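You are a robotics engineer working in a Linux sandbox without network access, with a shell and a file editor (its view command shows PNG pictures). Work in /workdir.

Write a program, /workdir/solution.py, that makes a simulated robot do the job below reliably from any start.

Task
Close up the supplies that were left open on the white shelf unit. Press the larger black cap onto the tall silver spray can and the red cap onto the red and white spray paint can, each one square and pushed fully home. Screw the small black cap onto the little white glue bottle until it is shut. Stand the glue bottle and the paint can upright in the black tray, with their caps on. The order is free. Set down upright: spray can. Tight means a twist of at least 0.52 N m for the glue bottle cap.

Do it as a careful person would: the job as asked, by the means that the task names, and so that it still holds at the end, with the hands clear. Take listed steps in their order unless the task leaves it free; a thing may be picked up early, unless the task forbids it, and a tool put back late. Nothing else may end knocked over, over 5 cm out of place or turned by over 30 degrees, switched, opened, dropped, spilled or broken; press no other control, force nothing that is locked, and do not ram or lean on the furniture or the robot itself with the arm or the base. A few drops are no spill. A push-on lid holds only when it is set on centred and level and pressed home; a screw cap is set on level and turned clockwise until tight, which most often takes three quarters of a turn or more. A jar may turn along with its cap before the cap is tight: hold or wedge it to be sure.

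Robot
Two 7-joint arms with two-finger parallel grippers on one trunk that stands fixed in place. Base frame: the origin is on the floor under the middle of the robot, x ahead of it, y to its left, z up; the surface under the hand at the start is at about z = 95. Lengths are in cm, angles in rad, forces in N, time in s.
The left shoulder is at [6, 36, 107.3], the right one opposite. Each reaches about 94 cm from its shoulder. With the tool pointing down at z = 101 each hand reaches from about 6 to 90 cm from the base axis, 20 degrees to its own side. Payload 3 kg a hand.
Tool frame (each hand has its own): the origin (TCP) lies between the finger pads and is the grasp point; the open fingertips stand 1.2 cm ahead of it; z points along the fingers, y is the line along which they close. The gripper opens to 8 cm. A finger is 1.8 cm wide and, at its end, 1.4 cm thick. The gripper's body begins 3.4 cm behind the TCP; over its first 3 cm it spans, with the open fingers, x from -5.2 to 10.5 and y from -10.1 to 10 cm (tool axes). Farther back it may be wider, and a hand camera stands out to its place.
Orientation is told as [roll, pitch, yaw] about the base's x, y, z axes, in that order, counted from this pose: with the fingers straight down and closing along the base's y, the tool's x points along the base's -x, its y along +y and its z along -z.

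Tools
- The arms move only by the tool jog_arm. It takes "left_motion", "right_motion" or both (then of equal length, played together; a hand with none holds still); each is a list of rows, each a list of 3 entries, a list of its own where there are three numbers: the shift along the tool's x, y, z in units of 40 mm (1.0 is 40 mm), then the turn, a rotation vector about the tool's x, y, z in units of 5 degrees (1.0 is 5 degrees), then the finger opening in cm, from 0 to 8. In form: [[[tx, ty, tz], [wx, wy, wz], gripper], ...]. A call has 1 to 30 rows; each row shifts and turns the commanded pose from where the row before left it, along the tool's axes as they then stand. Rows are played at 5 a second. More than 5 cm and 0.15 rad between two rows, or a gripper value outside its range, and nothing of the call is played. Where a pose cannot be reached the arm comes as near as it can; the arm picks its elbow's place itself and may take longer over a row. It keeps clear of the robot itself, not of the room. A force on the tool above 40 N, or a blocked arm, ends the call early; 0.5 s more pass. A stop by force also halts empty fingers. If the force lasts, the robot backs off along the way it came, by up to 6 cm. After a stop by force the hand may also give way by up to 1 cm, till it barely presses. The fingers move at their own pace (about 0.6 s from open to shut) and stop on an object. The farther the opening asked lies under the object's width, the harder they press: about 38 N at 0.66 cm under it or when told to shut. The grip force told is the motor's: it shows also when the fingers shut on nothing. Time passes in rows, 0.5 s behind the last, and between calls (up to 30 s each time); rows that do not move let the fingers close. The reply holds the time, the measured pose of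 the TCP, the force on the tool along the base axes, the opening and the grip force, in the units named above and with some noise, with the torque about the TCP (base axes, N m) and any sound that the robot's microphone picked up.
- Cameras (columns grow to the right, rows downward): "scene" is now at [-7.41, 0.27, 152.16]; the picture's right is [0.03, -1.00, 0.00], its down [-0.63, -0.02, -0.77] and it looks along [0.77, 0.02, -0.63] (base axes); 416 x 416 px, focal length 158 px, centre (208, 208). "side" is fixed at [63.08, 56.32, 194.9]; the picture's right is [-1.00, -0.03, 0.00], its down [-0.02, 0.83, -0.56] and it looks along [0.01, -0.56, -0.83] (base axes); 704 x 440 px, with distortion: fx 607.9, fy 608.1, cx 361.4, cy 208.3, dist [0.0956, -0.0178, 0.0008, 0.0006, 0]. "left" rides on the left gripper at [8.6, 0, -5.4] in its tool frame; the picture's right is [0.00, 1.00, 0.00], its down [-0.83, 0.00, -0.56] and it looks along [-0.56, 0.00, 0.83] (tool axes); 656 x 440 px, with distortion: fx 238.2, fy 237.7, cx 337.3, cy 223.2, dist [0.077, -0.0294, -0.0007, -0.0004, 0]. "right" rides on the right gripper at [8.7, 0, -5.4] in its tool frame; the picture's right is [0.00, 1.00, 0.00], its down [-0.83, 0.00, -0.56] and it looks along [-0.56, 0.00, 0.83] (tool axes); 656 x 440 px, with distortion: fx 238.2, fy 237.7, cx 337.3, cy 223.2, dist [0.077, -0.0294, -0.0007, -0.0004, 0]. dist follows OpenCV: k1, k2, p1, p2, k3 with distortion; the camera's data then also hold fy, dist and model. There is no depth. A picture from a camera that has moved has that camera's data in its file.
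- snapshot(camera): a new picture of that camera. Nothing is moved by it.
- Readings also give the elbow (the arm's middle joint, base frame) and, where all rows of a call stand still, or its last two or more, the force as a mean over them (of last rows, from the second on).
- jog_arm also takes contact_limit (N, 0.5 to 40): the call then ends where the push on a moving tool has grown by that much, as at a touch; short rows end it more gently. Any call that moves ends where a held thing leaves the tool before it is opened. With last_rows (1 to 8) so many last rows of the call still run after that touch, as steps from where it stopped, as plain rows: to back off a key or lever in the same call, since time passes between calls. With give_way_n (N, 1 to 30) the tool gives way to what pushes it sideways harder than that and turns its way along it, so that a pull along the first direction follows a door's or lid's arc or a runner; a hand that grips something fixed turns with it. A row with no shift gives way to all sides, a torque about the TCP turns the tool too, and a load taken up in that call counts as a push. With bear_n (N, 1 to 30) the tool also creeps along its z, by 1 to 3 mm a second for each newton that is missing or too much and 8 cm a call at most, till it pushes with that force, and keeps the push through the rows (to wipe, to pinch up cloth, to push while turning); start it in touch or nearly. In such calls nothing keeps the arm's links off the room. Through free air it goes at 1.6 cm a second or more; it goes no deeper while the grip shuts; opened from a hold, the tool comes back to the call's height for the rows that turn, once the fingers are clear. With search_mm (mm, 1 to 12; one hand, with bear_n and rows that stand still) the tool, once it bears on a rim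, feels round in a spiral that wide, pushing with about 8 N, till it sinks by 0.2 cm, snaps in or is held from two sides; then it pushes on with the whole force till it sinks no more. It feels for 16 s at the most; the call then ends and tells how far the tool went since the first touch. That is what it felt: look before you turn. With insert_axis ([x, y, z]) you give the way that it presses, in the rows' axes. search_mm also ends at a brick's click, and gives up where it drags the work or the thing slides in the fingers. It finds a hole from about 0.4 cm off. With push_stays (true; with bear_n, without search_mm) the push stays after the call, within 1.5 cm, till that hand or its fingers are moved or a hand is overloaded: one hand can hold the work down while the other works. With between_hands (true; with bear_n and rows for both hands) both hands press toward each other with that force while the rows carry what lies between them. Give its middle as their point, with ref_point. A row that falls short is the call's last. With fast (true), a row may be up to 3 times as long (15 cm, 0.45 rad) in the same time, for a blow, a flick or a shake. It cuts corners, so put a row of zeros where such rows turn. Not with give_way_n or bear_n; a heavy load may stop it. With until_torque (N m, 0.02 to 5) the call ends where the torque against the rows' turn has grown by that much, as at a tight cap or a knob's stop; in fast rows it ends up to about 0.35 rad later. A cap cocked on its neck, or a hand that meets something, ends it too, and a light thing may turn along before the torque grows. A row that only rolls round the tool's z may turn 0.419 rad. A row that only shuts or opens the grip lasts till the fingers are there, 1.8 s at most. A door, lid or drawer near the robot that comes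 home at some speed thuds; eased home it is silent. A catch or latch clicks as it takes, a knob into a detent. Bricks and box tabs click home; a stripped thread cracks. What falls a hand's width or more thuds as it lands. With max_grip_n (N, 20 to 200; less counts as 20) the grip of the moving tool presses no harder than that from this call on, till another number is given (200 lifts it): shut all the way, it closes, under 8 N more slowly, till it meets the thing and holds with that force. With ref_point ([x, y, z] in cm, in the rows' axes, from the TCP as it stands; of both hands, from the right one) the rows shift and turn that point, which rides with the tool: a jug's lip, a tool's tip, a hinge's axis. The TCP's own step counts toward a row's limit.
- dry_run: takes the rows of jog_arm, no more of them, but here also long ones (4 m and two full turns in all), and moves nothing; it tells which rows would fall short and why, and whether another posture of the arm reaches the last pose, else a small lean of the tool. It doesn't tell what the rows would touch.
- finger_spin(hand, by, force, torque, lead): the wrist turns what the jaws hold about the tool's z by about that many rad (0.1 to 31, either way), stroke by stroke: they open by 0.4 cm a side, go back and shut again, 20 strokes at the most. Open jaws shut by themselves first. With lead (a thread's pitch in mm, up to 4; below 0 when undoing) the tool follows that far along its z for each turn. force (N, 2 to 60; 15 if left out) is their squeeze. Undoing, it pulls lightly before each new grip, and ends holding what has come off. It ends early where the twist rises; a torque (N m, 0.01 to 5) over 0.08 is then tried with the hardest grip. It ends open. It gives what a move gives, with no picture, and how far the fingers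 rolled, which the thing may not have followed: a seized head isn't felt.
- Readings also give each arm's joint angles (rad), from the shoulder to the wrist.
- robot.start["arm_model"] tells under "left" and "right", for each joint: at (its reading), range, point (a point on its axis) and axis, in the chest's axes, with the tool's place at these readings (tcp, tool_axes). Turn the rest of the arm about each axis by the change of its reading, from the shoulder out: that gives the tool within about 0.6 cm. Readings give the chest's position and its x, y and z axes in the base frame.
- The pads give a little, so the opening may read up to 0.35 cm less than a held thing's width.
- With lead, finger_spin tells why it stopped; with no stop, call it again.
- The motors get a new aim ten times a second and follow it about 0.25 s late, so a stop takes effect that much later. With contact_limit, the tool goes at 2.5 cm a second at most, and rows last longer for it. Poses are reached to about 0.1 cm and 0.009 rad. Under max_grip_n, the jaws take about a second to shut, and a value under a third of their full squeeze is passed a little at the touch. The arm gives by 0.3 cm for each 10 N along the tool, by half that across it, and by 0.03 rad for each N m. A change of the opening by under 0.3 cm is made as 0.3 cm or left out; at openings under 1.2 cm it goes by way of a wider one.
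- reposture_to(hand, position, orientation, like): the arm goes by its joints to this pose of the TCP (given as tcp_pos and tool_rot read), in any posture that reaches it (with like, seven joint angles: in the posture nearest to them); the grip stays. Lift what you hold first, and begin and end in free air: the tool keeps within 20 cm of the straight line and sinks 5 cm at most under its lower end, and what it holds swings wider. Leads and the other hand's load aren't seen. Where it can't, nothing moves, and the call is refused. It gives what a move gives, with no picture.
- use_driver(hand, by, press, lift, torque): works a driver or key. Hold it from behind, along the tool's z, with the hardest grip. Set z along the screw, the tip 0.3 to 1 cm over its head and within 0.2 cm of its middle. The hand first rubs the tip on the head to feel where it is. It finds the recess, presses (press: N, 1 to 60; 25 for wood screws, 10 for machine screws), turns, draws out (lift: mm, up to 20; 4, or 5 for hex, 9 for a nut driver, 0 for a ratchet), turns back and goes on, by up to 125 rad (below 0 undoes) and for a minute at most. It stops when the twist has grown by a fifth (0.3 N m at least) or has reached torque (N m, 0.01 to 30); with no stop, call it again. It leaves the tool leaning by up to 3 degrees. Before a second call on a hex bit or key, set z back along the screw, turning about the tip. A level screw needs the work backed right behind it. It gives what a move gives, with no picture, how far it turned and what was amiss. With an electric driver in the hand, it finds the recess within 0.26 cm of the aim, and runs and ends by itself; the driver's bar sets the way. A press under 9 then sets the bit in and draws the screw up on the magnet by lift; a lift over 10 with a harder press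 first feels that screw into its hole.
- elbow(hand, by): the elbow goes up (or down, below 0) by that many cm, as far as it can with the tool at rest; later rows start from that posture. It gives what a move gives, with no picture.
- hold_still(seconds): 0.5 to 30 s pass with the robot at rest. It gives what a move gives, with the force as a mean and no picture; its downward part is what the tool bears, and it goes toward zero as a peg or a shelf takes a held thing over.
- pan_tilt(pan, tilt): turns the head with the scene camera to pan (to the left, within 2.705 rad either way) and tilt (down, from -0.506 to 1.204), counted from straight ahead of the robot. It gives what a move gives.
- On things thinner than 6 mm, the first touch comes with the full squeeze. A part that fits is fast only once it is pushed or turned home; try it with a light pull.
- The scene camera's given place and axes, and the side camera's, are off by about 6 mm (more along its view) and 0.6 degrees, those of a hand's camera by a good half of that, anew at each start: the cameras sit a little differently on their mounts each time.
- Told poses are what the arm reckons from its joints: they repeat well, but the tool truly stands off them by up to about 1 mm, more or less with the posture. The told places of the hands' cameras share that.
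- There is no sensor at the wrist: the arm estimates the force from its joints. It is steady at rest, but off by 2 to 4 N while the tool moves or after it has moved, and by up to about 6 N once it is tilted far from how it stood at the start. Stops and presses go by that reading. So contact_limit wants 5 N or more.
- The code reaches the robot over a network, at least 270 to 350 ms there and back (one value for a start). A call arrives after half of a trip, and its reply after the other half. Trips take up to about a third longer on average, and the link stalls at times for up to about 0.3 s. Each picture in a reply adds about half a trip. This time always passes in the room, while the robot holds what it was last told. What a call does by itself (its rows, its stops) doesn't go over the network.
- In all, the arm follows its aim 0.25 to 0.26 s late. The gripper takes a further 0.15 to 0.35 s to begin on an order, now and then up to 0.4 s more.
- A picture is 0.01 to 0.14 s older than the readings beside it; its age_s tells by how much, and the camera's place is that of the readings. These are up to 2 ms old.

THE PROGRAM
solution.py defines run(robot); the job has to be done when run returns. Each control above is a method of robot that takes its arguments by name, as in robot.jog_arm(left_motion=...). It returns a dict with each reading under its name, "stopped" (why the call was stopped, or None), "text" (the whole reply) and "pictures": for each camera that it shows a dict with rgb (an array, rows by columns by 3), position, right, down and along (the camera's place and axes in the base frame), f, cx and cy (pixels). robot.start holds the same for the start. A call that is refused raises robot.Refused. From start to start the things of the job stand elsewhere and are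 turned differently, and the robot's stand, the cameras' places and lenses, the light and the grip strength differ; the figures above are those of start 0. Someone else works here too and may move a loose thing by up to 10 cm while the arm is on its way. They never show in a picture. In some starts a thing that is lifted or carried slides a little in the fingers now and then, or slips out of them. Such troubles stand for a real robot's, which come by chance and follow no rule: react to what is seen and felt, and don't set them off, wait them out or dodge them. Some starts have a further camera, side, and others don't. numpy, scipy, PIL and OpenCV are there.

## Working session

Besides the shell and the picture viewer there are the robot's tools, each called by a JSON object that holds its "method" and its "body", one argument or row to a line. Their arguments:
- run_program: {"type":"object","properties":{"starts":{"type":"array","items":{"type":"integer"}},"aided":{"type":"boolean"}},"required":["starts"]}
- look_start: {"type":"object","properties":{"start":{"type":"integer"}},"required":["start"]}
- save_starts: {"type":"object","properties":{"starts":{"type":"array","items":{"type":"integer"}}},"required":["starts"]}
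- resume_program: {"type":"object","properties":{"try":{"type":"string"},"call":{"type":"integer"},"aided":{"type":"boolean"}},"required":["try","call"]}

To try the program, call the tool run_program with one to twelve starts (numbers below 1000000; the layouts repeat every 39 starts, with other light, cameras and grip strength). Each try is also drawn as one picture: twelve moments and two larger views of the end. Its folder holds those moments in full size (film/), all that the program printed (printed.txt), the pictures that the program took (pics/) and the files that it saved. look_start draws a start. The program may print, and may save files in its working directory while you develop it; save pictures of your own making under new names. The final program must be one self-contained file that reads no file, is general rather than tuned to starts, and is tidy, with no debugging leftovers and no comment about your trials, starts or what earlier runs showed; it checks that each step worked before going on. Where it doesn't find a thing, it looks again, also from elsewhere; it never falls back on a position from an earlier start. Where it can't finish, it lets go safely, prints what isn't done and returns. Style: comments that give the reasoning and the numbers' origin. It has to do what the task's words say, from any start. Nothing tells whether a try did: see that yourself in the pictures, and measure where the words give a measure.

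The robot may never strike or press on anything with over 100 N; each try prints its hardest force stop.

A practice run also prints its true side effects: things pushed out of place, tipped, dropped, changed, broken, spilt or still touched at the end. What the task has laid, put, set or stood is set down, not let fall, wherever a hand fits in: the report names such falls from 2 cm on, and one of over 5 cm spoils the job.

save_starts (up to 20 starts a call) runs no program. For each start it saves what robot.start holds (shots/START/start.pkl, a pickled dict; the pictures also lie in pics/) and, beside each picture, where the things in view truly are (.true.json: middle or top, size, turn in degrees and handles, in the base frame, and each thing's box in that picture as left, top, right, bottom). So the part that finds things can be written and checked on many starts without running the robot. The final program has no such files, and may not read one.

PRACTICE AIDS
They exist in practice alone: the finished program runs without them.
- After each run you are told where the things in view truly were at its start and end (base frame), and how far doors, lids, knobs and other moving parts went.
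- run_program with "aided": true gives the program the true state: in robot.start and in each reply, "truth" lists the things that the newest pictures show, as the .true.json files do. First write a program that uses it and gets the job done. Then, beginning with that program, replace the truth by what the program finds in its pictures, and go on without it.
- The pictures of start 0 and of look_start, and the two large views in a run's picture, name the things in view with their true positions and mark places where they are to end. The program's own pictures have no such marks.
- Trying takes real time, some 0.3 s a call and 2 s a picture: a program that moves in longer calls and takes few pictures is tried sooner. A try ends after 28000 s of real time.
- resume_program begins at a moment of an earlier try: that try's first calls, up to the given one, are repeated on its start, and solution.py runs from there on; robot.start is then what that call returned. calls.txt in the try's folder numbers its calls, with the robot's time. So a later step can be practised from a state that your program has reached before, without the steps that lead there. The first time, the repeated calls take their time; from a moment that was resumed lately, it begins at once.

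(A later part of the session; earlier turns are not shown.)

```bash
cd /workdir && cat src/d_vision.py
```

```text
# ---------------------------------------------------------------------------------------------
# Vision
# ---------------------------------------------------------------------------------------------

CAMERAS = ("left", "right", "scene")
# The task's figures for how far each camera may be shifted and turned on its mount.
MOUNT_DOUBT = np.array([[0.35] * 3 + [0.006] * 3] * 2 + [[0.8] * 3 + [0.01] * 3])
MOVED = 11.5                # how far someone else may have moved a thing: the task's 10 cm and a margin


def ramp(value, zero, one):
    return np.clip((value - zero) / (one - zero), 0, 1)


def sample(image, pixels, border=0.0):
    """The image's values at an array of sub-pixel places."""
    grid = np.ascontiguousarray(pixels, np.float32).reshape(-1, pixels.shape[-2], 2)
    values = cv2.remap(image, grid, None, cv2.INTER_LINEAR, borderValue=(border,) * 4)
    return values.reshape(pixels.shape[:-1] + image.shape[2:])


class View:
    """A picture with its camera. `balls` cover the robot, whose pixels are left out."""

    def __init__(self, camera, picture, balls):
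        self.camera, self.rgb = camera, np.asarray(picture["rgb"])
        self.told = (np.array(picture["position"], float),
                     np.array([picture["right"], picture["down"], picture["along"]], float).T)
        self.eye, self.axes = self.told
        self.focal = np.array([picture["f"], picture.get("fy", picture["f"])], np.float32)
        self.centre = np.array([picture["cx"], picture["cy"]], np.float32)
        self.lens = np.array(picture.get("dist", np.zeros(5)), np.float32)
        # In logarithms an edge is equally strong in any exposure; the 15 keeps the grain of black down.
        self.tones = np.log(cv2.GaussianBlur(self.rgb.astype(np.float32), (0, 0), 0.7) + 15)
        # A blurred edge keeps its place only in linear light, so exact fits undo the camera's gamma.
        self.light = cv2.GaussianBlur((self.rgb.astype(np.float32) / 255) ** 2.2, (0, 0), 0.7)
        self.free = self.uncovered(balls)
        self.maps = None
        self.carried = []           # what the hands held when the picture was taken

    def remount(self, mounts):
        """Correct the told place of the camera by its shift and turn on its mount."""
        (eye, axes), mount = self.told, mounts[CAMERAS.index(self.camera)]
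        self.eye, self.axes = eye + axes @ mount[:3], axes @ turned(mount[3:])

    def rays(self, pixels):
        """Lines of sight in the camera's own axes."""
        matrix = np.array([[self.focal[0], 0, self.centre[0]], [0, self.focal[1], self.centre[1]], [0, 0, 1]])
        flat = cv2.undistortPoints(np.array(pixels, float).reshape(-1, 1, 2), matrix, self.lens)[:, 0]
        return np.c_[flat, np.ones(len(flat))]

    def uncovered(self, balls):
        rows, columns = self.rgb.shape[:2]
        grid = np.stack(np.meshgrid(np.arange(1.5, columns, 4), np.arange(1.5, rows, 4)), -1)
        to_ball = (balls[:, :3] - self.eye) @ self.axes
        distance = np.linalg.norm(to_ball, axis=1)
        keep = (distance > 1.25 * balls[:, 3]) & (to_ball[:, 2] > 0)       # not the camera's own housing
        edge = np.sqrt(1 - (balls[keep, 3] / distance[keep]) ** 2)
        covered = (unit(self.rays(grid)) @ unit(to_ball[keep]).T > edge).any(1).reshape(grid.shape[:2])
        free = cv2.resize((~covered).astype(np.float32), (columns, rows))
        free[:3] = free[-3:] = free[:, :3] = free[:, -3:] = 0
        return free

    def project(self, points):
        local = (points - self.eye).astype(np.float32) @ self.axes.astype(np.float32)
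        depth = np.maximum(local[..., 2], 0.01)
        x, y = local[..., 0] / depth, local[..., 1] / depth
        r2 = np.minimum(x * x + y * y, 3.0)       # past the corners the lens formula would fold back
        k1, k2, p1, p2 = self.lens[:4]
        scale = 1 + r2 * (k1 + k2 * r2) + 2 * np.clip(p1 * y + p2 * x, -0.1, 0.1)
        return np.stack([x * scale + p2 * r2, y * scale + p1 * r2], -1) * self.focal + self.centre

    def hidden(self, points, thing, others):
        """Which points of a thing lie behind one of the others, or behind a hand's load."""
        things = [*others, *(load for load in self.carried if load.name != thing.name)]
        return sum((t.shape.hides(t.foot, t.axes, points, self.eye) for t in things), np.zeros(len(points), bool))

    def pixel_size(self, place):
        return np.linalg.norm(place - self.eye) / self.focal[0]

    def features(self, top):
        """Maps of edge direction and of the four colours, the latter judged against the white top."""
        if self.maps is None:
            dx, dy = (cv2.Sobel(self.tones, -1, a, 1 - a) / 8 for a in (1, 0))
            # Doubling the angle lets light-dark and dark-light edges count alike and clutter cancel.
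            power = (dx * dx + dy * dy).sum(2)
            doubled = np.stack([(dx * dx - dy * dy).sum(2), 2 * (dx * dy).sum(2)], -1)
            edges = cv2.GaussianBlur(doubled / (power + 0.05 ** 2)[..., None], (0, 0), 1.5)
            spots = top.spots(3, 2)
            for load in self.carried:
                spots = spots[~load.shape.hides(load.foot, load.axes, spots, self.eye)]
            pixels = self.project(spots)
            on_top = sample(self.tones, pixels)[sample(self.free, pixels) > 0.9]
            white = np.percentile(on_top if len(on_top) > 30 else self.tones.reshape(-1, 3), 60, axis=0)
            relative = self.tones - white.astype(np.float32)
            light, red = relative.mean(2), ramp(relative[..., 0] - relative[..., 1], 0.25, 0.55)
            self.maps = dict(edges=edges, red=red, black=ramp(light, -0.3, -0.75) * (1 - red),
                             white=ramp(light, -0.8, -0.35) * (1 - red),
                             silver=ramp(light, -1.4, -0.9) * (1 - red))
        return self.maps


class Top:
    """The top of the shelf unit. Its x runs along it away from the robot; the wall is at -y."""

    def __init__(self, views):
        """Lay the pictures onto the top's plane and find the light rectangle of its size."""
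        middle, reach = np.array([90.0, 0.0, TOP]), 130
        grid = np.moveaxis(np.mgrid[-reach:reach, -reach:reach, :1][..., 0], 0, -1).astype(np.float32)
        # Edge directions are cubed to make them selective while they keep their sign.
        moments = 0
        for view in views:
            pixels = view.project(grid + middle)
            light = np.where(sample(view.free, pixels) > 0.9, sample(view.tones.min(2), pixels), np.nan)
            dx, dy = np.nan_to_num(np.gradient(light))
            dx, dy = np.array([dx, dy]) / np.sqrt(dx * dx + dy * dy + 0.003)
            moments = moments + np.stack([dx ** 3, 3 * dx * dx * dy, 3 * dx * dy * dy, dy ** 3], -1)
        length, depth = TOP_SIZE
        self.score = -np.inf
        for angle in np.radians(np.arange(-60, 120)):
            axes = about_z(angle)
            laid = sample(moments, (grid[..., :2] @ axes[:2, :2].T + reach)[..., ::-1])
            ends, sides = ((laid @ [c ** 3, c * c * s, c * s * s, s ** 3]).cumsum(1 - k)
                           for k, (c, s) in enumerate(axes[:2, :2].T))
            ends, sides = ends[:, depth:] - ends[:, :-depth], sides[length:] - sides[:-length]
            score = ends[:-length] - ends[length:] + sides[:, :-depth] - sides[:, depth:]
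            if score.max() > self.score:
                i, j = np.unravel_index(score.argmax(), score.shape)
                self.score, self.axes = score.max(), axes
                self.middle = middle + axes @ [i + length / 2 - reach, j + depth / 2 - reach, 0]

    def local(self, points):
        return (points - self.middle) @ self.axes

    def inset(self, points):
        """How far inside the top's edge the points lie."""
        local = abs(self.local(points))
        return np.minimum(TOP_SIZE[0] / 2 - local[..., 0], TOP_SIZE[1] / 2 - local[..., 1])

    def grid(self, pitch, inset):
        x, y = (np.arange(inset - size / 2, size / 2 - inset, pitch) for size in TOP_SIZE)
        return np.stack(np.meshgrid(x, y, [0.0], indexing="ij"), -1)[:, :, 0] @ self.axes.T + self.middle

    def spots(self, pitch, inset):
        return self.grid(pitch, inset).reshape(-1, 3)


def colour_match(shape, foot, axes, view, top, hidden=None):
    """How well the picture has the shape's colours where they belong, from 0 to 1."""
    points, colours, weight = shape.patches(foot, axes, view.eye)
    pixels = view.project(points)
    weight = weight * sample(view.free, pixels)
    if hidden:
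        weight = weight * ~hidden(points)
    total = count = 0
    for colour in set(colours):
        part = np.array(colours) == colour
        size = weight[..., part].sum(-1) + 1e-6
        # Each colour has a like say, however small its area, as long as it shows at all.
        say = np.minimum(size / (weight.sum(-1) + 1e-3) * 12, 1)
        total = total + say * (sample(view.features(top)[colour], pixels[..., part, :])
                               * weight[..., part]).sum(-1) / size
        count = count + say
    return (total + 0.005) / (count + 0.01)


def rough_match(shape, feet, axes, views, top):
    """A score, tolerant to about 0.5 cm, for the shape standing at each of many places."""
    total = weights = 0
    for view in views:
        points, tangents, shown = shape.outline(feet, axes, view.eye, 1.8)
        pixels = view.project(points)
        tx, ty = np.moveaxis(unit(view.project(points + 0.1 * tangents) - pixels), -1, 0)
        edges = sample(view.features(top)["edges"], pixels)
        counted = shown * sample(view.free, pixels)
        along = ((edges[..., 0] * (ty * ty - tx * tx) - edges[..., 1] * 2 * tx * ty) * counted).sum(-1)
        weight = counted.sum(-1) / (shown.sum(-1) + 1e-6)
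        total = total + weight * along / (counted.sum(-1) + 1e-6) * colour_match(shape, feet, axes, view, top)
        weights = weights + weight
    return total / (weights + 0.5)


def candidates(shape, axes, views, top, pitch, near):
    """The likeliest spots of a shape on the top, with their scores; all within MOVED of `near`, if given."""
    grid = top.grid(pitch, 1.0)
    spots, score = grid.reshape(-1, 3), np.zeros(grid.shape[:2])
    # Nothing of the job can be farther from a shoulder than an arm's reach and the thing's own size.
    centres, radius = (list(SHOULDER.values()), 92 + shape.radius) if near is None else ([near], MOVED)
    tried = np.flatnonzero(cdist(spots, centres).min(1) < radius)
    for part in np.array_split(tried, 1 + len(tried) // 1500):
        score.flat[part] = rough_match(shape, spots[part] + standoff(shape, axes), axes, views, top)
    peaks = np.flatnonzero((score == maximum_filter(score, 5)) & (score > 0))
    return [(score.flat[i], spots[i]) for i in peaks[np.argsort(-score.flat[peaks])[:12]]]


def freedom(shifts, turns=(), pivot=(0, 0, 0)):
    """What a fit may change, one row for each shift (cm) and each turn (rad) about a point that
    lies at `pivot` from the foot. A row's length is the doubt about it."""
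    return np.array([[*shift, 0, 0, 0] for shift in shifts] + [[*np.cross(pivot, turn), *turn] for turn in turns])


def on_the_top(thing):
    """The freedom of a resting thing: it may slide, and turn if that shows."""
    turns = [0.5 * UP] if thing.shape is TRAY or thing.lies else []
    return freedom(3 * np.eye(3)[:2], turns, thing.middle - thing.foot)


def edge_search(thing, view, others, reach):
    """Look `reach` pixels to both sides of each visible outline point. Gives the offsets looked at,
    the edge strength there, and by how many pixels each shift and turn would move the point."""
    pitch = max(0.3, 4 * view.pixel_size(thing.foot + thing.axes[:, 2] * thing.shape.height))
    points, tangents, shown = thing.shape.outline(thing.foot, thing.axes, view.eye, pitch)
    points, tangents = points[shown], tangents[shown]
    shown = ~thing.shape.hides(thing.foot, thing.axes, points, view.eye)
    whole = shown.sum()
    shown &= (sample(view.free, view.project(points)) > 0.99) & ~view.hidden(points, thing, others)
    if shown.sum() < 6:
        return None
    points, tangents = points[shown], tangents[shown]
    pixels = view.project(points)
    along = unit(view.project(points + 0.05 * tangents) - pixels)
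    across = along[:, ::-1] * [1, -1]
    offsets = np.arange(-reach - 1, reach + 1.1, 0.5)
    line = pixels[:, None] + offsets[:, None] * across[:, None]
    light = sum(sample(view.light, line + k * along[:, None]) for k in (-1.5, 0, 1.5)) / 3
    strength = np.linalg.norm(np.diff(light[:, 1:] + light[:, :-1], axis=1) / (light.mean(1)[:, None] + 0.015), axis=-1)
    shift = np.stack([((view.project(points + 0.1 * e) - pixels) * across).sum(1) / 0.1 for e in np.eye(3)], 1)
    return offsets[1:-1], strength, np.c_[shift, np.cross(points - thing.foot, shift)], shown.sum() / whole


def nearest_edges(offsets, strength, width):
    """Offset and trust of the edge that best answers each point, nearer ones preferred."""
    left, mid, right = strength[:, :-2], strength[:, 1:-1], strength[:, 2:]
    # An edge of 8 % a pixel stands well out of the grain and of soft shadows.
    trust = ((mid >= left) & (mid > right)) * mid ** 2 / (mid ** 2 + 0.08 ** 2)
    pick = (np.arange(len(mid)), (trust * mid ** 0.5 * np.exp(-0.5 * (offsets[1:-1] / width) ** 2)).argmax(1))
    bend = np.maximum(2 * mid[pick] - left[pick] - right[pick], 1e-6)
    return offsets[1:-1][pick[1]] + np.clip(0.25 * (right[pick] - left[pick]) / bend, -0.25, 0.25), trust[pick]


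def robust_step(rows, miss, trust, width, known, off):
    """Least squares for rows @ change = miss, deaf to misses far over `width`. The unknowns
    stand `off` from what was known before, with the inverse covariance `known`."""
    change = np.zeros(len(off))
    for _ in range(4):
        weight = trust / (1 + ((miss - rows @ change) / width) ** 2) ** 2
        change = np.linalg.solve(rows.T @ (rows * weight[:, None]) + known, rows.T @ (weight * miss) - known @ off)
    return change


def fit(thing, views, others, top, doubt=None, reach=0.8):
    """A copy of a thing with its outline moved onto the edges in the pictures, first by trying the
    first two shifts of its freedom within `reach`, then by least squares."""
    thing, doubt = thing.at(thing.foot), on_the_top(thing) if doubt is None else doubt
    steps = np.linspace(-reach, reach, 17)
    shifts = np.stack(np.meshgrid(steps, steps), -1).reshape(-1, 2) @ unit(doubt[:2, :3])
    votes = -0.01 * np.linalg.norm(shifts, axis=1)
    for view in views:
        pixels = int(min(1.5 * reach / view.pixel_size(thing.foot + thing.axes[:, 2] * thing.shape.height), 30))
        found = edge_search(thing, view, others, pixels + 2)
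        if found:
            offsets, strength, moves, _ = found
            strength = strength / (strength.max(1, keepdims=True) + 0.1)
            index = np.clip(np.round((moves[:, :3] @ shifts.T - offsets[0]) * 2), 0, len(offsets) - 1)
            votes += np.take_along_axis(strength, index.astype(int), 1).sum(0)
    thing.foot += shifts[votes.argmax()]

    done = np.zeros(len(doubt))
    for width in (2.5, 1.8, 1.3, 1.0):
        found = [(view, edge_search(thing, view, others, 5)) for view in views]
        found = [(view, *nearest_edges(*f[:2], width), *f[2:]) for view, f in found if f]
        if not found:
            return thing
        miss, trust, moves = (np.concatenate([f[k] for f in found]) for k in (1, 2, 3))
        change = robust_step(moves @ doubt.T, miss, trust, width, np.eye(len(doubt)), done)
        done += change
        thing.foot += (change @ doubt)[:3]
        thing.axes = turned((change @ doubt)[3:]) @ thing.axes
    shares = np.array([f[4] for f in found])
    edges = np.array([np.mean(trust * np.exp(-0.5 * miss ** 2)) for _, miss, trust, _, _ in found])
    colours = [colour_match(thing.shape, thing.foot, thing.axes, view, top,
                            functools.partial(view.hidden, thing=thing, others=others)) for view, *_ in found]
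    thing.shown = shares.sum()
    thing.edges, thing.match = (shares @ part / (thing.shown + 0.1) for part in (edges, edges * colours))
    if thing.axes[2, 2] < -0.5:     # whether it really is upside down is left to the fingers to find out
        thing.foot, thing.axes = thing.spot, np.eye(3)
    return thing


def calibrate(sightings, mounts, widths=(2.5, 2.0, 1.6, 1.3, 1.0, 1.0)):
    """Fit the cameras' mounts and the places of standing things together. The arms' poses are exact
    and the things' sizes known, so views that disagree about a thing betray the mounts.
    A sighting is a view, a thing in it, and what may hide that thing."""
    things = list(dict.fromkeys(thing for _, thing, _ in sightings))
    size = mounts.size + 2 * len(things)
    known = np.diag([1.0] * mounts.size + [0.1] * 2 * len(things))
    for width in widths:
        rows, misses, trusts = [], [], []
        for view, thing, others in sightings:
            view.remount(mounts)
            found = edge_search(thing, view, others, 5)
            if found:
                c, k, shift = 6 * CAMERAS.index(view.camera), mounts.size + 2 * things.index(thing), found[2][:, :3]
                turn = found[2][:, 3:] + np.cross(thing.foot - view.eye, shift)
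                row = np.zeros((len(shift), size))
                row[:, c:c + 6] = -np.c_[shift @ view.axes, turn @ view.axes] * MOUNT_DOUBT[c // 6]
                row[:, k:k + 2] = shift[:, :2]
                miss, trust = nearest_edges(*found[:2], width)
                rows.append(row), misses.append(miss), trusts.append(trust)
        if rows:
            off = np.r_[(mounts / MOUNT_DOUBT).ravel(), np.zeros(2 * len(things))]
            change = robust_step(*map(np.concatenate, (rows, misses, trusts)), 1.5 * width, known, off)
            mounts = mounts + change[:mounts.size].reshape(mounts.shape) * MOUNT_DOUBT
            for thing, shift in zip(things, change[mounts.size:].reshape(-1, 2)):
                thing.foot = thing.foot + [*shift, 0]
    for view, _, _ in sightings:
        view.remount(mounts)
    return mounts


def search(thing, views, others, top, tipped=False, near=None):
    """The best fit of a thing on the top where the others leave room. It is taken to be upright
    unless it may have `tipped`, and to be anywhere unless it has to be `near` a spot."""
    headings = about_z(np.radians(np.arange(0, 360, 10)))
    attitudes = [(axes, 1.6) for axes in headings[:18]] if thing.shape is TRAY else [(np.eye(3), 0.8)]
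    if tipped:
        attitudes += [(axes @ about_y(np.pi / 2), 1.2) for axes in headings] + [(about_y(np.pi), 0.8)]
    guesses = [(score, thing.on(spot, axes)) for axes, pitch in attitudes
               for score, spot in candidates(thing.shape, axes, views, top, pitch, near)]
    guesses = [guess for guess in sorted(guesses, key=lambda guess: -guess[0])
               if not any(overlap(guess[1], other) for other in others)]
    upright, lying = ([guess for guess in guesses if guess[1].lies == lies] for lies in (False, True))
    # The two ends of a lying thing look much alike, so it is also tried the other way round.
    twins = [(rough, guess.on(guess.spot - guess.shape.skirt * guess.axes[:, 2], about_z(np.pi) @ guess.axes))
             for rough, guess in lying[:4]]
    best, best_score = thing.at(thing.foot), 0
    for rough, guess in upright[:6] + lying[:8] + twins:
        if any(other.shape is TRAY and within(guess, other) for other in others):
            guess.foot += TRAY.floor * UP
        for _ in range(3 if thing.shape is TRAY or guess.lies else 1):      # a turn is only guessed to 5 degrees
            guess = fit(guess, views, others, top)
        if rough * guess.merit > best_score:
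            best, best_score = guess, rough * guess.merit
    return best
```

```bash
cd /workdir && cat src/e_plan.py
```

```text
# ---------------------------------------------------------------------------------------------
# Planning
# ---------------------------------------------------------------------------------------------

HEADINGS = np.radians(np.arange(0, 360, 15))
LEAST_GAP = 0.5             # places are known to about 0.2 cm, and poses are reached to 0.1 cm
PAD = 0.45                  # tool z of the point on the pads that is put on a thing's axis
BACK = 7.5                  # this far back along the fingers, their target is in mid-picture

# The mast between the arms, and the head with the berth that the robot's own planner gives it.
MAST_BALLS = np.array([(-9.0, 0.0, z, 3.0) for z in range(100, 140, 4)] + [(-8.0, 0.0, 152.0, 15.0)])

Station = namedtuple("Station", "cost spot trails helper", defaults=[None])


def load_balls(thing):
    """Rings of small balls that cover a round thing."""
    shape = thing.shape
    rings = [((shape.radius - 0.75) * np.cos(a), (shape.radius - 0.75) * np.sin(a), h, 0.9)
             for h in np.linspace(0.9, shape.height - 0.9, int(shape.height / 3) + 2)
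             for a in np.arange(10) * np.pi / 5]
    return placed(np.array(rings), thing.foot, thing.axes)


def tool_balls(opening, load=None):
    return gripper_balls(opening) if load is None else np.r_[gripper_balls(opening), load_balls(load)]


def body_balls(hand, q, tool):
    arm = links(hand, q)
    return np.concatenate([placed(tool, arm["tcp"], arm["axes"]), arm_balls(hand, arm)], -2)


def strain(q):
    """What speaks against a posture: a joint near its stop, an elbow near its straight angle of
    0.47, where the arm can no longer correct outward, and twisted links."""
    cost = 3 * ramp(slack(q), 0.6, 0.2) ** 2 + 3 * ramp(q[..., 3], 1.25, 0.75) ** 2
    return np.where((slack(q) > 0.17) & (q[..., 3] > 0.72), cost + 0.4 * q[..., 2] ** 2 + 0.1 * q[..., 4] ** 2, np.inf)


class Room:
    """What one arm has to keep clear of: the furniture, the standing things and the balls of the
    other arm. `veil` raises the top, for times when it is not known what stands on it, and
    `shunned` are postures that could not be got to."""

    def __init__(self, top, hand, things, other, veil, shunned):
        self.top, self.hand, self.things, self.veil, self.shunned = top, hand, things, veil, shunned
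        self.other = np.r_[other, MAST_BALLS]

    def gap(self, balls):
        """Least distance of each set of balls from the things and the other arm."""
        centres, radii = balls[..., :3], balls[..., 3]
        gap = np.full(radii.shape, 20.0)
        for thing in self.things:
            gap = np.minimum(gap, thing.shape.distance((centres - thing.foot) @ thing.axes))
        flat = centres.reshape(-1, 3)
        outside = np.maximum(flat.min(0) - self.other[:, :3], self.other[:, :3] - flat.max(0)).max(1)
        near = self.other[outside < self.other[:, 3] + 14]
        if len(near):
            gap = np.minimum(gap, (cdist(flat, near[:, :3]) - near[:, 3]).min(1).reshape(gap.shape) - 1)
        return (gap - radii).min(-1)

    def headroom(self, balls):
        """Least distance of each set of balls from the top, its surroundings and the wall. In the
        pictures the benches beside the top carry things up to 10 cm higher than it, the wall is
        34 cm behind it, and tall things of other people stand on its far quarter."""
        centres, radii = balls[..., :3], balls[..., 3]
        local, outside = self.top.local(centres), -self.top.inset(centres)
        beside = np.interp(outside, [4, 8, 21, 25], [0, 6, 6, 10]) * (centres[..., 0] > 25)
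        level = np.maximum(beside, self.veil * (outside < 6))
        far = np.maximum(26 - local[..., 0], local[..., 2] - 35)
        return (np.minimum(np.minimum(local[..., 2] - level, far), local[..., 1] + 62) - radii).min(-1)

    def arm_gap(self, q, tool):
        """The same for the links behind the gripper, and for the tool against them. Their balls
        are rough, so a centimetre is taken off."""
        body = body_balls(self.hand, q, tool)
        front, limbs = body[..., :len(tool):2, None, :], body[..., len(tool):, :]
        rear = limbs[..., None, len(FOREARM_BALLS):, :]
        own = np.linalg.norm(front[..., :3] - rear[..., :3], axis=-1) - front[..., 3] - rear[..., 3]
        return np.min([self.gap(limbs), self.headroom(limbs), own.min((-1, -2))], 0) - 1

    def stations(self, spot, legs, extra=0.0, headings=HEADINGS):
        """The ways to work at a spot. Each leg is a list of stops (TCP, axes, tool balls), given
        from the spot and for heading 0, that leads away from the work pose, which is the first
        leg's first stop. A station holds its cost and the postures along each leg."""
        spin = about_z(np.asarray(headings))
        for tcp, axes, _ in (leg[-1] for leg in legs):
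            # The wrist lies on a circle about the tool's z; its nearest point has to be in reach.
            span = np.einsum("ni,nij->nj", SHOULDER[self.hand] - spot - spin @ tcp, spin @ axes)
            spin = spin[np.hypot(np.hypot(span[:, 0], span[:, 1]) + WRIST[0], span[:, 2] + WRIST[2]) < ARM_LENGTH]
        if not len(spin):
            return []
        legs = [[(spot + spin @ tcp, spin @ axes, tool) for tcp, axes, tool in leg] for leg in legs]
        fronts = [placed(tool, tcp, axes) for leg in legs for tcp, axes, tool in leg]
        gap = np.min([np.where(self.headroom(front) > -0.15, self.gap(front), -1) for front in fronts], 0)
        which, starts = [], []
        for k in np.flatnonzero(gap > LEAST_GAP):
            found = postures(self.hand, legs[0][0][0][k], legs[0][0][1][k])
            cost = strain(found)
            best = np.argsort(cost)[:min(18, np.isfinite(cost).sum()):3]
            which += [k] * len(best)
            starts += list(found[best])
        if not which:
            return []
        gap, cost, trails = gap[which], 0, []
        for leg in legs:
            trails.append([])
            q = np.array(starts)
            for tcp, axes, tool in leg:
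                q, reached = follow(self.hand, q, tcp[which], axes[which], 3)
                cost = np.maximum(cost, np.where(reached, strain(q), np.inf))
                gap = np.minimum(gap, self.arm_gap(q, tool))
                trails[-1].append(q)
            extra = extra + sum(6 * ramp(np.linalg.norm(q - bad, axis=1), 1.0, 0.3) for bad in self.shunned)
        cost = np.where(gap > LEAST_GAP, extra + cost + 4 * ramp(gap, 3.0, LEAST_GAP) ** 2, np.inf)
        return [Station(cost[k], spot, [[q[k] for q in trail] for trail in trails])
                for k in np.argsort(cost) if np.isfinite(cost[k])]

    def waypoints(self, start, goal):
        """Postures to go by: above, behind and around both ends and the way between them. The jaws
        stay level and the lean changes evenly, so a load that is upright at both ends stays so."""
        share = np.array([0, 0.25, 0.5, 0.75, 1])[:, None]
        q = start + share * (goal - start)
        arm = links(self.hand, q)
        across = arm["axes"][..., 1]
        rise = arm["axes"][[0, -1], 2]
        leans = np.interp(share[:, 0], [0, 1], np.arctan2(-rise[:, 0], -rise[:, 2]))
        axes = tool_axes(np.arctan2(-across[:, 0], across[:, 1]), leans)
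        home = unit((SHOULDER[self.hand] - arm["tcp"]) * [1, 1, 0])
        aside = np.cross(UP, home)
        shifts = [up * UP + back * home + side * aside for up, back, side in (
            (0, 0, 0), (6, 0, 0), (14, 0, 0), (24, 0, 0), (34, 4, 0), (4, 8, 0), (12, 12, 0), (24, 14, 0),
            (8, 22, 0), (30, 24, 0), (8, 4, 10), (8, 4, -10), (20, 8, 14), (20, 8, -14))]
        q, shifts = np.array([q] * len(shifts)), np.array(shifts)
        for part in (0.25, 0.5, 0.75, 1):
            q, reached = follow(self.hand, q, arm["tcp"] + part * shifts, axes, 3)
        return q[reached & (slack(q) > 0.1)]

    def route(self, start, goal, opening, load=None):
        """Postures that lead from start to goal by straight moves of the joints, or None.
        A* over the waypoints, which tests an edge only once it is the most promising one."""
        def gaps(q):
            arm = links(self.hand, q)
            front = placed(tool, arm["tcp"], arm["axes"])
            gap = np.min([self.gap(front), self.headroom(front) + 1, self.arm_gap(q, tool)], 0)
            if load is None:
                return gap
            # A load stays over the top, and within 15 degrees of upright unless it is being turned.
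            upright = (arm["axes"] @ load.axes[:, 2])[:, 2] > min(0.966, tilted - 0.01)
            return np.where(upright, np.minimum(gap, self.top.inset(arm["tcp"]) + 3), -np.inf)

        tool = tool_balls(opening, load)
        tilted = 1 if load is None else (links(self.hand, [start, goal])["axes"] @ load.axes[:, 2])[:, 2].min()
        # An arm that is under the veil already may stay as low as it is, but no lower.
        self.veil = np.clip(body_balls(self.hand, start, tool)[:len(tool), 2].min() - TOP - 5, 0, self.veil)
        least = min(LEAST_GAP, gaps(start[None])[0] - 0.2)
        nodes = self.waypoints(start, goal)
        nodes = np.r_[[start, goal], nodes[gaps(nodes) > max(least, 0.8)]]
        length = cdist(nodes, nodes) + 0.2
        queue, paths = [(0.0, 0.0, 0, 0, True)], {}
        while queue:
            _, cost, node, parent, tested = heapq.heappop(queue)
            if node in paths:
                continue
            if not tested:
                # 0.025 rad move the tool by about 2 cm at full reach.
                q = np.linspace(nodes[parent], nodes[node], int(length[parent, node] / 0.025))[1:]
                if gaps(q[3::8]).min() > least and (gap := gaps(q)).min() > least:
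                    cost += 0.15 * (np.maximum(3 - gap, 0) ** 2).sum()
                    heapq.heappush(queue, (cost + 2 * length[node, 1], cost, node, parent, True))
                continue
            paths[node] = paths.get(parent, []) + [nodes[node]]
            if node == 1:
                return paths[node]
            for onward in range(len(nodes)):
                further = cost + length[node, onward]
                heapq.heappush(queue, (further + 2 * length[onward, 1], further, onward, node, False))


def grip(thing, lean):
    """The thing in the axes of a tool that has that lean when the thing is upright. It is held by
    the end that is toward the palm, as deep as that allows, or with a level tool by its middle."""
    shape, axes, cos = thing.shape, tool_axes(0.0, lean), np.cos(lean)
    height = shape.height / 2
    if abs(cos) > 0.01:
        radius = shape.r[abs(shape.h - shape.height * (cos > 0)) < 2].max()
        # The small cap is only 1.6 cm high. The palm lies 3.4 cm behind the TCP and keeps 0.35 cm off.
        depth = min(0.6 if radius < 2 else 1.7, (3.05 + PAD - radius * abs(np.sin(lean))) / abs(cos))
        height = shape.height - depth if cos > 0 else depth
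    return thing.at(PAD * UP - height * UP @ axes, axes.T)


def grip_height(load):
    """How far from its foot a load is held."""
    return (PAD * UP - load.foot) @ load.axes[:, 2]


def grip_width(load):
    """The width of a load between the pads, which reach at least 0.5 cm down from its top."""
    return 2 * np.interp(min(grip_height(load), load.shape.height - 0.5), load.shape.h, load.shape.r)


def swivelled(thing, load, angle):
    """A lying thing after jaws that came askew by that angle have shut on it and swung it round."""
    pivot = thing.foot + grip_height(load) * thing.axes[:, 2]
    return thing.at(pivot + about_z(angle) @ (thing.foot - pivot), about_z(angle) @ thing.axes)


def wide(load):
    """The opening that passes a load with 0.8 cm to spare on each side."""
    return min(grip_width(load) + 1.6, 8.0)


def legs_at(load, rise, tilt=0.0):
    """The two ways to where a load rests with that tilt: empty along the fingers, and loaded from
    `rise` above."""
    axes = about_y(tilt) @ load.axes.T
    tcp = standoff(load.shape, about_y(tilt)) - axes @ load.foot
    empty, full = tool_balls(wide(load)), tool_balls(grip_width(load), load)
    return [[(tcp - back * axes[:, 2], axes, empty) for back in np.linspace(0, BACK, 4)],
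            [(tcp + height * UP, axes, full) for height in np.linspace(2.0, rise, int(rise / 3) + 1)]]
```

```bash
cd /workdir && cat src/f_world.py src/g_body.py
```

```text
# ---------------------------------------------------------------------------------------------
# What is known, and how each thing is best carried
# ---------------------------------------------------------------------------------------------

# In the order of the search: what is hard to mistake comes first and then rules out its place.
SHAPES = {"red cap": PAINT_CAP, "black cap": HAIR_CAP, "paint can": PAINT_CAN, "tray": TRAY,
          "silver can": HAIR_CAN, "glue bottle": BOTTLE, "glue cap": BOTTLE_CAP}
# What each cap belongs on, and the height of the cap's rim when it is home, from close pictures.
SEATS = {"black cap": ("silver can", 25.8), "red cap": ("paint can", 14.7), "glue cap": ("glue bottle", 9.5)}
STOWED = ("glue bottle", "paint can")
STROKE = 2.0                # one turning stroke of the wrist; its range allows this with room to spare
WAY = 0.6                   # the cost of one radian of travel
LEANS = np.radians([0, -15, 15, -30, 30, -40, -50, -60, -70])
PARKED = {hand: (np.array([30.0, 48 * side, 138]), tool_axes(0.35 * side, 0.0))
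          for hand, side in zip(HANDS, (1, -1))}

# A lying thing is righted by the change of the hand's lean, so it is gripped far off its axis.
LEANS_LYING = np.radians([-90, 90, 35, 40, 50, 70, 110, 130, -40, -50, -55, -60, -70, -110, -130])
SKEW = 0.3                  # open jaws still pass a lying thing if they come askew by this much

Goal = namedtuple("Goal", "cost spot tilt heading", defaults=[0.0, None])      # the heading of a lying axis
Carry = namedtuple("Carry", "cost hand load pick place")


def other(hand):
    return HANDS[1 - HANDS.index(hand)]


def easiest(hand, tcp, axes):
    """The least strained posture for a pose in free air, or None."""
    found = postures(hand, tcp, axes, 0.02)
    if len(found) and np.isfinite(strain(found).min()):
        return found[strain(found).argmin()]


def by_nearness(stations, q, leg):
    """Stations in the order of their cost, the way from q to the end of their leg included."""
    return sorted(stations, key=lambda s: s.cost + WAY * np.linalg.norm(s.trails[leg][-1] - q))


def body_grip(bottle):
    """The bottle in the axes of a hand that holds the middle of its straight wall. That hand is
    nearly level with its camera underneath, out of the way of the hand that turns the cap."""
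    axes = tool_axes(0.0, np.radians(80))
    return bottle.at(PAD * UP - 3.5 * UP @ axes, axes.T)


def in_the_tray(spot):
    return spot[2] > TOP + TRAY.floor / 2


def rise_from(spot):
    """How far a thing is lifted before it travels: clear of the top, or out of the tray."""
    return TRAY.height + 1.5 if in_the_tray(spot) else 3.5


def stroke_leg(tcp, axes, tool):
    return [(tcp, axes @ about_z(angle), tool) for angle in np.linspace(0, STROKE, 7)]


class World:
    """The top, the things that stand on it, and what each hand holds, in that tool's axes."""

    def __init__(self, top):
        self.top, self.things = top, {}
        self.load = dict.fromkeys(HANDS)
        self.started = self.tight = False       # the glue cap
        self.doubtful = set()                   # caps that may have turned over since a hand went for them
        self.inverted = set()                   # caps that were last felt to be upside down
        self.shunned = {hand: [] for hand in HANDS}
        self.parking = {hand: easiest(hand, *PARKED[hand]) for hand in HANDS}

    def room(self, hand, skip=(), balls=None, veil=0.0):
        """The room for one hand, the other being parked unless its balls are given."""
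        if balls is None:
            balls = body_balls(other(hand), self.parking[other(hand)], tool_balls(8.0))
        things = [thing for thing in self.things.values() if thing.name not in skip]
        return Room(self.top, hand, things, balls, veil, self.shunned[hand])

    def stowed(self, name):
        thing, tray = self.things.get(name), self.things.get("tray")
        return bool(thing and tray and within(thing, tray) and not thing.lies)

    def crowding(self, feet, thing, among):
        """How far the thing would stand from its nearest neighbour at each of the places."""
        gaps = [t.shape.distance((feet + 0.5 * UP - t.foot) @ t.axes) for t in among if t.name != thing.name]
        return np.min(gaps + [np.full(len(feet), 30.0)], 0) - thing.shape.radius

    def tray_goals(self, thing, hand):
        """Places on the tray's floor; good ones are near the arm and away from walls and neighbours."""
        tray, paint = self.things["tray"], self.things.get("paint can")
        half = TRAY.inner - thing.shape.radius - 1.0
        local = np.array([(x, y, TRAY.floor) for x in np.linspace(-half[0], half[0], 5)
                          for y in np.linspace(-half[1], half[1], 9)])
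        feet = tray.foot + local @ tray.axes.T
        neighbours = [t for t in self.things.values() if t is not tray]
        if thing.name == "glue bottle" and not self.stowed("paint can"):
            # The can is harder to bring in, so the place nearest to an arm is kept for it.
            distance = cdist(feet, list(SHOULDER.values())).min(1)
            neighbours.append(paint.at(feet[distance.argmin()] * 0.85 + tray.foot * 0.15))
        gap = self.crowding(feet, thing, neighbours)
        cost = (ramp((half - abs(local[:, :2])).min(1), 2.0, 0) + ramp(gap, 4.0, 1.0)
                + 0.12 * np.maximum(np.linalg.norm(feet - SHOULDER[hand], axis=1) - 70, 0))
        return [Goal(cost[k], feet[k]) for k in np.argsort(cost) if gap[k] > 1.0][:14]

    def free_goals(self, thing, hands=HANDS):
        """Roomy places on the top, well within reach of one of the hands and not far from the thing."""
        feet = self.top.spots(3.0, 6.0)
        gap = self.crowding(feet, thing, self.things.values())
        tall = self.crowding(feet, thing, [t for t in self.things.values() if t.shape.height > 12])
        reach = cdist(feet, [SHOULDER[hand] for hand in hands]).min(1)
        cost = (2 * ramp(gap, 8, 2) + 3 * ramp(tall, 16, 6) + 0.02 * np.linalg.norm(feet - thing.spot, axis=1)
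                + 0.2 * np.maximum(abs(reach - 56) - 10, 0))
        goals = []
        for k in np.argsort(cost):
            if gap[k] > 2 and all(np.linalg.norm(feet[k] - goal.spot) > 5 for goal in goals):
                goals.append(Goal(cost[k], feet[k]))
        return goals[:8]

    def resting(self, hand, load, goal):
        """Stations at which a held thing rests as the goal says."""
        room, found = self.room(hand, [load.name]), []
        # A lying thing can be reached from either end.
        for side in (1, -1) if goal.tilt else (1,):
            legs = legs_at(load, rise_from(goal.spot), side * goal.tilt)
            if legs[0][0][1][2, 2] < 0.01:
                headings = HEADINGS if goal.heading is None else [goal.heading + (side < 0) * np.pi]
                found += room.stations(goal.spot, legs, goal.cost, headings)
        return sorted(found, key=lambda station: station.cost)

    def picking(self, hand, load, cost):
        """Stations for taking a thing as that load."""
        thing = self.things[load.name]
        goals = [Goal(cost, thing.spot)]
        if thing.lies:
            heading = np.arctan2(thing.axes[1, 2], thing.axes[0, 2])
            goals = [Goal(cost + 5 * abs(skew), swivelled(thing, load, skew).spot, np.pi / 2, heading + skew)
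                     for skew in (0, SKEW, -SKEW)]
        return sorted(self.standing(hand, load, goals), key=lambda station: station.cost)

    def standing(self, hand, load, goals):
        """Stations for setting a load down on one of the goals, as far as these can compete."""
        found = []
        for goal in goals:
            if all(goal.cost + 0.5 < station.cost for station in found):
                found += self.resting(hand, load, goal)
        return found

    def stowing(self, hand, load):
        return self.standing(hand, load, self.tray_goals(load, hand))

    def anywhere(self, hand, load):
        """For work that is done in the air, it is enough that the thing can be lifted and put back."""
        return self.resting(hand, load, Goal(0, self.things[load.name].spot))

    def capping(self, hand, load):
        """Stations for bringing a held cap onto its can or bottle."""
        name, seat = SEATS[load.name]
        can = self.things[name]
        if can.lies:
            return []
        legs = legs_at(load, can.shape.height - seat + 1.0)
        (tcp, axes, _), (hover, _, full) = legs[0][0], legs[1][-1]
        # With the can's top at this place in the tool's axes, the camera sees all of it past the cap.
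        lookout = (can.shape.height - seat - 1) * UP - axes @ [4.0, 0, 8.9]
        legs[1].append((lookout + max(hover[2] - lookout[2], 0) * UP, axes, full))
        if name == "glue bottle":
            stroke = stroke_leg(tcp, axes, full)
            legs.append(stroke + [(tcp + 4 * UP, *stroke[-1][1:])])
        return self.room(hand, [load.name, name]).stations(can.foot + seat * UP, legs)

    def meeting(self, hand, load):
        """Stations where one hand can turn the cap of the bottle that it holds while the other has
        the body. Each has that hand's station in place of a second leg."""
        helper, (tcp, axes, _) = other(hand), legs_at(load, 2.0)[0][0]
        tool, holding = tool_balls(wide(load), load), legs_at(body_grip(load), 2.0)[:1]
        # The helper's camera hangs 6.2 cm lower than the bottle's foot.
        feet = np.concatenate([self.top.spots(7.0, 5.0) + height * UP for height in (9.5, 16, 24)])
        near, far = (np.linalg.norm(feet - SHOULDER[h], axis=1) for h in (hand, helper))
        cost = (0.15 * np.maximum(abs(near - 54) - 8, 0) + 0.15 * np.maximum(abs(far - 66) - 10, 0)
                + 0.15 * (feet[:, 2] - TOP) + 2 * ramp(self.crowding(feet, load, self.things.values()), 16, 4))
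        found, best = [], np.inf
        for k in np.argsort(cost)[:60]:
            room = self.room(hand, [load.name])
            for turn in room.stations(feet[k], [stroke_leg(tcp, axes, tool)], cost[k])[:9:4] if cost[k] + 0.5 < best else []:
                swept = body_balls(hand, np.array(turn.trails[0]), GRIPPER_BALLS).reshape(-1, 4)
                holds = self.room(helper, [load.name], swept).stations(feet[k], holding, turn.cost)
                beside = self.room(helper, [load.name], body_balls(hand, turn.trails[0][0], tool))
                for hold in by_nearness(holds, self.parking[helper], 0)[:1]:
                    if hold.cost < best + 1 and beside.route(self.parking[helper], hold.trails[0][-1], wide(load)):
                        found.append(turn._replace(cost=hold.cost, trails=[turn.trails[0][:1]], helper=hold))
                        best = min(best, hold.cost)
        return found

    def carry(self, name, delivery, leans=LEANS):
        """The best hand, grip and station for taking a thing so that the delivery can be made, or
        None. A round thing may be turned to any heading on the way, but the grip's lean stays."""
        thing, options, limit = self.things[name], [], np.inf
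        for lean, hand in itertools.product(leans, HANDS):
            off, load = np.arcsin(abs(np.sin(lean))), grip(thing, lean)
            awkward = 1.5 * off ** 2 + 0.5 * off
            picks = awkward < limit and self.picking(hand, load, awkward)
            places = picks and picks[0].cost < limit and delivery(hand, load)
            if places:
                cost = (np.add.outer([s.cost for s in picks], [s.cost for s in places])
                        + WAY * cdist([s.trails[1][-1] for s in picks], [s.trails[1][-1] for s in places]))
                i, j = np.unravel_index(cost.argmin(), cost.shape)
                options.append(Carry(cost[i, j], hand, load, picks[i], places[j]))
                limit = min(limit, cost[i, j] + 1)
        for option in sorted(options, key=lambda option: option.cost):
            _, hand, load, pick, place = option
            if (self.room(hand, [name]).route(pick.trails[1][-1], place.trails[1][-1], grip_width(load), load)
                    and self.room(hand).route(self.parking[hand], pick.trails[0][-1], wide(load))):
                return option

    def moving(self, name, goals):
        """A carry that takes a thing to one of the goals, or None."""
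        leans = LEANS
        if self.things[name].lies:
            # A full can is too heavy to be held out by one end.
            leans = LEANS_LYING[:2] if name.endswith("can") else LEANS_LYING
        return self.carry(name, lambda hand, load: self.standing(hand, load, goals), leans)

    def imagine(self, thing, question):
        """The answer to a question if the thing were where this copy of it is."""
        real, self.things[thing.name] = self.things[thing.name], thing
        answer = question()
        self.things[thing.name] = real
        return answer

    def righting(self, name):
        """A carry toward standing a lying thing up, and its goals. A thing that lies badly for that
        is first laid down where it can be done."""
        thing = self.things[name]
        places = self.free_goals(thing)
        # The hand cannot lean enough to stand the low glue cap up; from 12 degrees it settles by itself.
        upright = [goal._replace(tilt=np.radians(12) * (name == "glue cap")) for goal in places]
        carry = self.moving(name, upright)
        if carry:
            return carry, upright
        for place, heading in itertools.product(places[:4], np.radians(np.arange(22.5, 360, 45))):
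            goals = [place._replace(tilt=np.pi / 2, heading=heading)]
            carry = self.moving(name, goals)
            if carry and self.imagine(thing.on(place.spot, about_z(heading) @ about_y(np.pi / 2)),
                                      lambda: self.moving(name, upright)):
                return carry, goals
        return None, None

    def next_step(self):
        """The first of the open steps that can be done now, as a carry, or None. Caps come first as
        that clears the top, and the low bottle enters the tray before the tall can bars the way."""
        steps = [(cap, self.anywhere, LEANS[:1]) if cap in self.doubtful | self.inverted
                 else (cap, self.capping, LEANS[:1] if cap == "glue cap" else LEANS)
                 for cap in ("red cap", "black cap", "glue cap") if cap in self.things]
        if self.started and not self.tight:
            steps.append(("glue bottle", self.anywhere, LEANS[:1]))
        for name, ready in zip(STOWED, (self.tight, "red cap" not in self.things)):
            if ready and not self.stowed(name):
                steps.append((name, self.stowing, LEANS))
        return next(filter(None, (self.carry(*step) for step in steps if not self.things[step[0]].lies)), None)

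    def progress(self):
        """A carry that gets the job on, or None, and its goals if it is not a step of the job itself."""
        for name in [name for name, thing in self.things.items() if thing.lies]:
            carry, goals = self.righting(name)
            if carry:
                return carry, goals
        return self.next_step(), None

    def plan(self):
        """The same, but if nothing can be done as things stand, one is moved aside or nearer first.
        The silver can and the tray have no business being moved."""
        carry, goals = self.progress()
        if carry:
            return carry, goals
        for name in ("glue bottle", "paint can", "glue cap", "black cap", "red cap"):
            if name in self.things and not self.stowed(name) and not self.things[name].lies:
                thing = self.things[name]
                for goal in self.free_goals(thing)[:4]:
                    carry = self.imagine(thing.at(goal.spot), self.progress)[0] and self.moving(name, [goal])
                    if carry:
                        return carry, [goal]
        return None, None


# ---------------------------------------------------------------------------------------------
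# The robot's controls
# ---------------------------------------------------------------------------------------------

GIVE = 0.06                 # cm by which the command runs ahead of the tool for each newton of push


def pieces(hand, start, end):
    """Cut a straight move of the joints into pieces that reposture_to takes as they are: the tool
    has to keep within 20 cm of the straight line, and may not sink by 5 cm."""
    tcp = links(hand, np.linspace(start, end, 9))["tcp"]
    stray = np.linalg.norm(tcp - np.linspace(tcp[0], tcp[-1], 9), axis=1).max()
    if stray < 12 and min(tcp[0, 2], tcp[-1, 2]) - tcp[:, 2].min() < 2.5 and abs(end - start).max() < 2:
        return [end]
    middle = (start + end) / 2
    return pieces(hand, start, middle) + pieces(hand, middle, end)


class Surprise(Exception):
    """Something is not as it was expected to be, so the job has to look again and plan anew."""


class Refusal(Surprise):
    """The robot did not take a call, and nothing has moved."""


class Touch(Surprise):
    """A move has ended where the tool met something."""


class Body:
    """The robot's controls, with its latest readings and the corrections of its cameras."""

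    def __init__(self, robot):
        self.robot, self.readings = robot, dict(robot.start)
        self.opening = {hand: min(self.width(hand), 8.0) for hand in HANDS}     # as last asked
        self.mounts = np.zeros(MOUNT_DOUBT.shape)
        self.snaps = 0              # how many the microphone has heard

    def call(self, control, **arguments):
        try:
            reply = getattr(self.robot, control)(**arguments)
        except self.robot.Refused as refusal:
            raise Refusal(f"{control} was refused: {refusal}") from refusal
        self.readings.update(reply)
        self.snaps += "snap" in str(reply.get("heard"))
        if reply.get("stopped"):
            raise (Touch if "force" in reply["stopped"] else Surprise)(reply["stopped"])
        return reply

    def reading(self, hand, name):
        return np.array(self.readings[f"{hand}_{name}"], float)

    def pose(self, hand):
        return (self.reading(hand, "tcp_pos"),
                Rotation.from_euler("xyz", self.reading(hand, "tool_rot")).as_matrix() @ FINGERS_DOWN)

    def posture(self, hand):
        return self.reading(hand, "joint angles")

    def width(self, hand):
        return float(self.reading(hand, "grip_width"))

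    def view(self, camera, reply=None):
        """A new picture, or the one in a reply, with the arms masked out."""
        reply = reply or self.call("snapshot", camera=camera)
        balls = [body_balls(hand, self.posture(hand), gripper_balls(self.width(hand))) for hand in HANDS]
        view = View(camera, reply["pictures"][camera], np.concatenate(balls))
        view.remount(self.mounts)
        return view

    def jog(self, hand, shift=(0, 0, 0), turn=(0, 0, 0), pace=1.2, rest=0, **options):
        """Shift the tool along base axes, `pace` cm a row, while turning it about its own; then rest
        for some rows. The rows add to the pose last commanded, so a push that is there stays."""
        shift, turn = np.array(shift, float) @ self.pose(hand)[1], np.array(turn, float)
        count = int(np.ceil(max(np.linalg.norm(shift) / pace, np.linalg.norm(turn) / 0.1)))
        rows = [(shift @ turned(turn * k / count) / count, turn / count) for k in range(count)]
        rows = [[(s / 4).tolist(), (np.degrees(t) / 5).tolist(), self.opening[hand]]
                for s, t in rows + [(np.zeros(3), np.zeros(3))] * rest]
        for first in range(0, len(rows), 30):
            self.call("jog_arm", **{f"{hand}_motion": rows[first:first + 30]}, **options)

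    def glide(self, hand, tcp, axes, tolerance=0.4, **options):
        """Go straight to a pose through free air, and take out what is left over."""
        for _ in range(3):
            here, now = self.pose(hand)
            self.jog(hand, tcp - here, turn_of(now.T @ axes), **options)
            if np.linalg.norm(tcp - self.pose(hand)[0]) < tolerance:
                break
        if np.linalg.norm(tcp - self.pose(hand)[0]) > 0.5:
            raise Surprise(f"the {hand} hand did not get through")

    def swing(self, hand, q, halvings=2):
        """Go to a posture by the joints. The robot's planner now and then refuses a long move, or
        takes it with the elbow elsewhere, where it takes both halves of it as they are."""
        arm = links(hand, q)
        with warnings.catch_warnings():
            warnings.simplefilter("ignore")     # a level tool has many sets of angles, and any will do
            angles = Rotation.from_matrix(arm["axes"] @ FINGERS_DOWN).as_euler("xyz")
        with contextlib.suppress(Refusal):
            self.call("reposture_to", hand=hand, position=arm["tcp"].tolist(), orientation=angles.tolist(),
                      like=q.tolist())
        if abs(self.posture(hand) - q).max() < 0.2:
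            return True
        return halvings > 0 and all(self.swing(hand, part, halvings - 1) for part in ((self.posture(hand) + q) / 2, q))

    def fingers(self, hand, opening, squeeze=200):
        """Set the opening, or with 0 shut the fingers with that squeeze. Gives the width reached."""
        self.opening[hand] = float(opening)
        self.jog(hand, rest=3, max_grip_n=squeeze)
        return self.width(hand)
```

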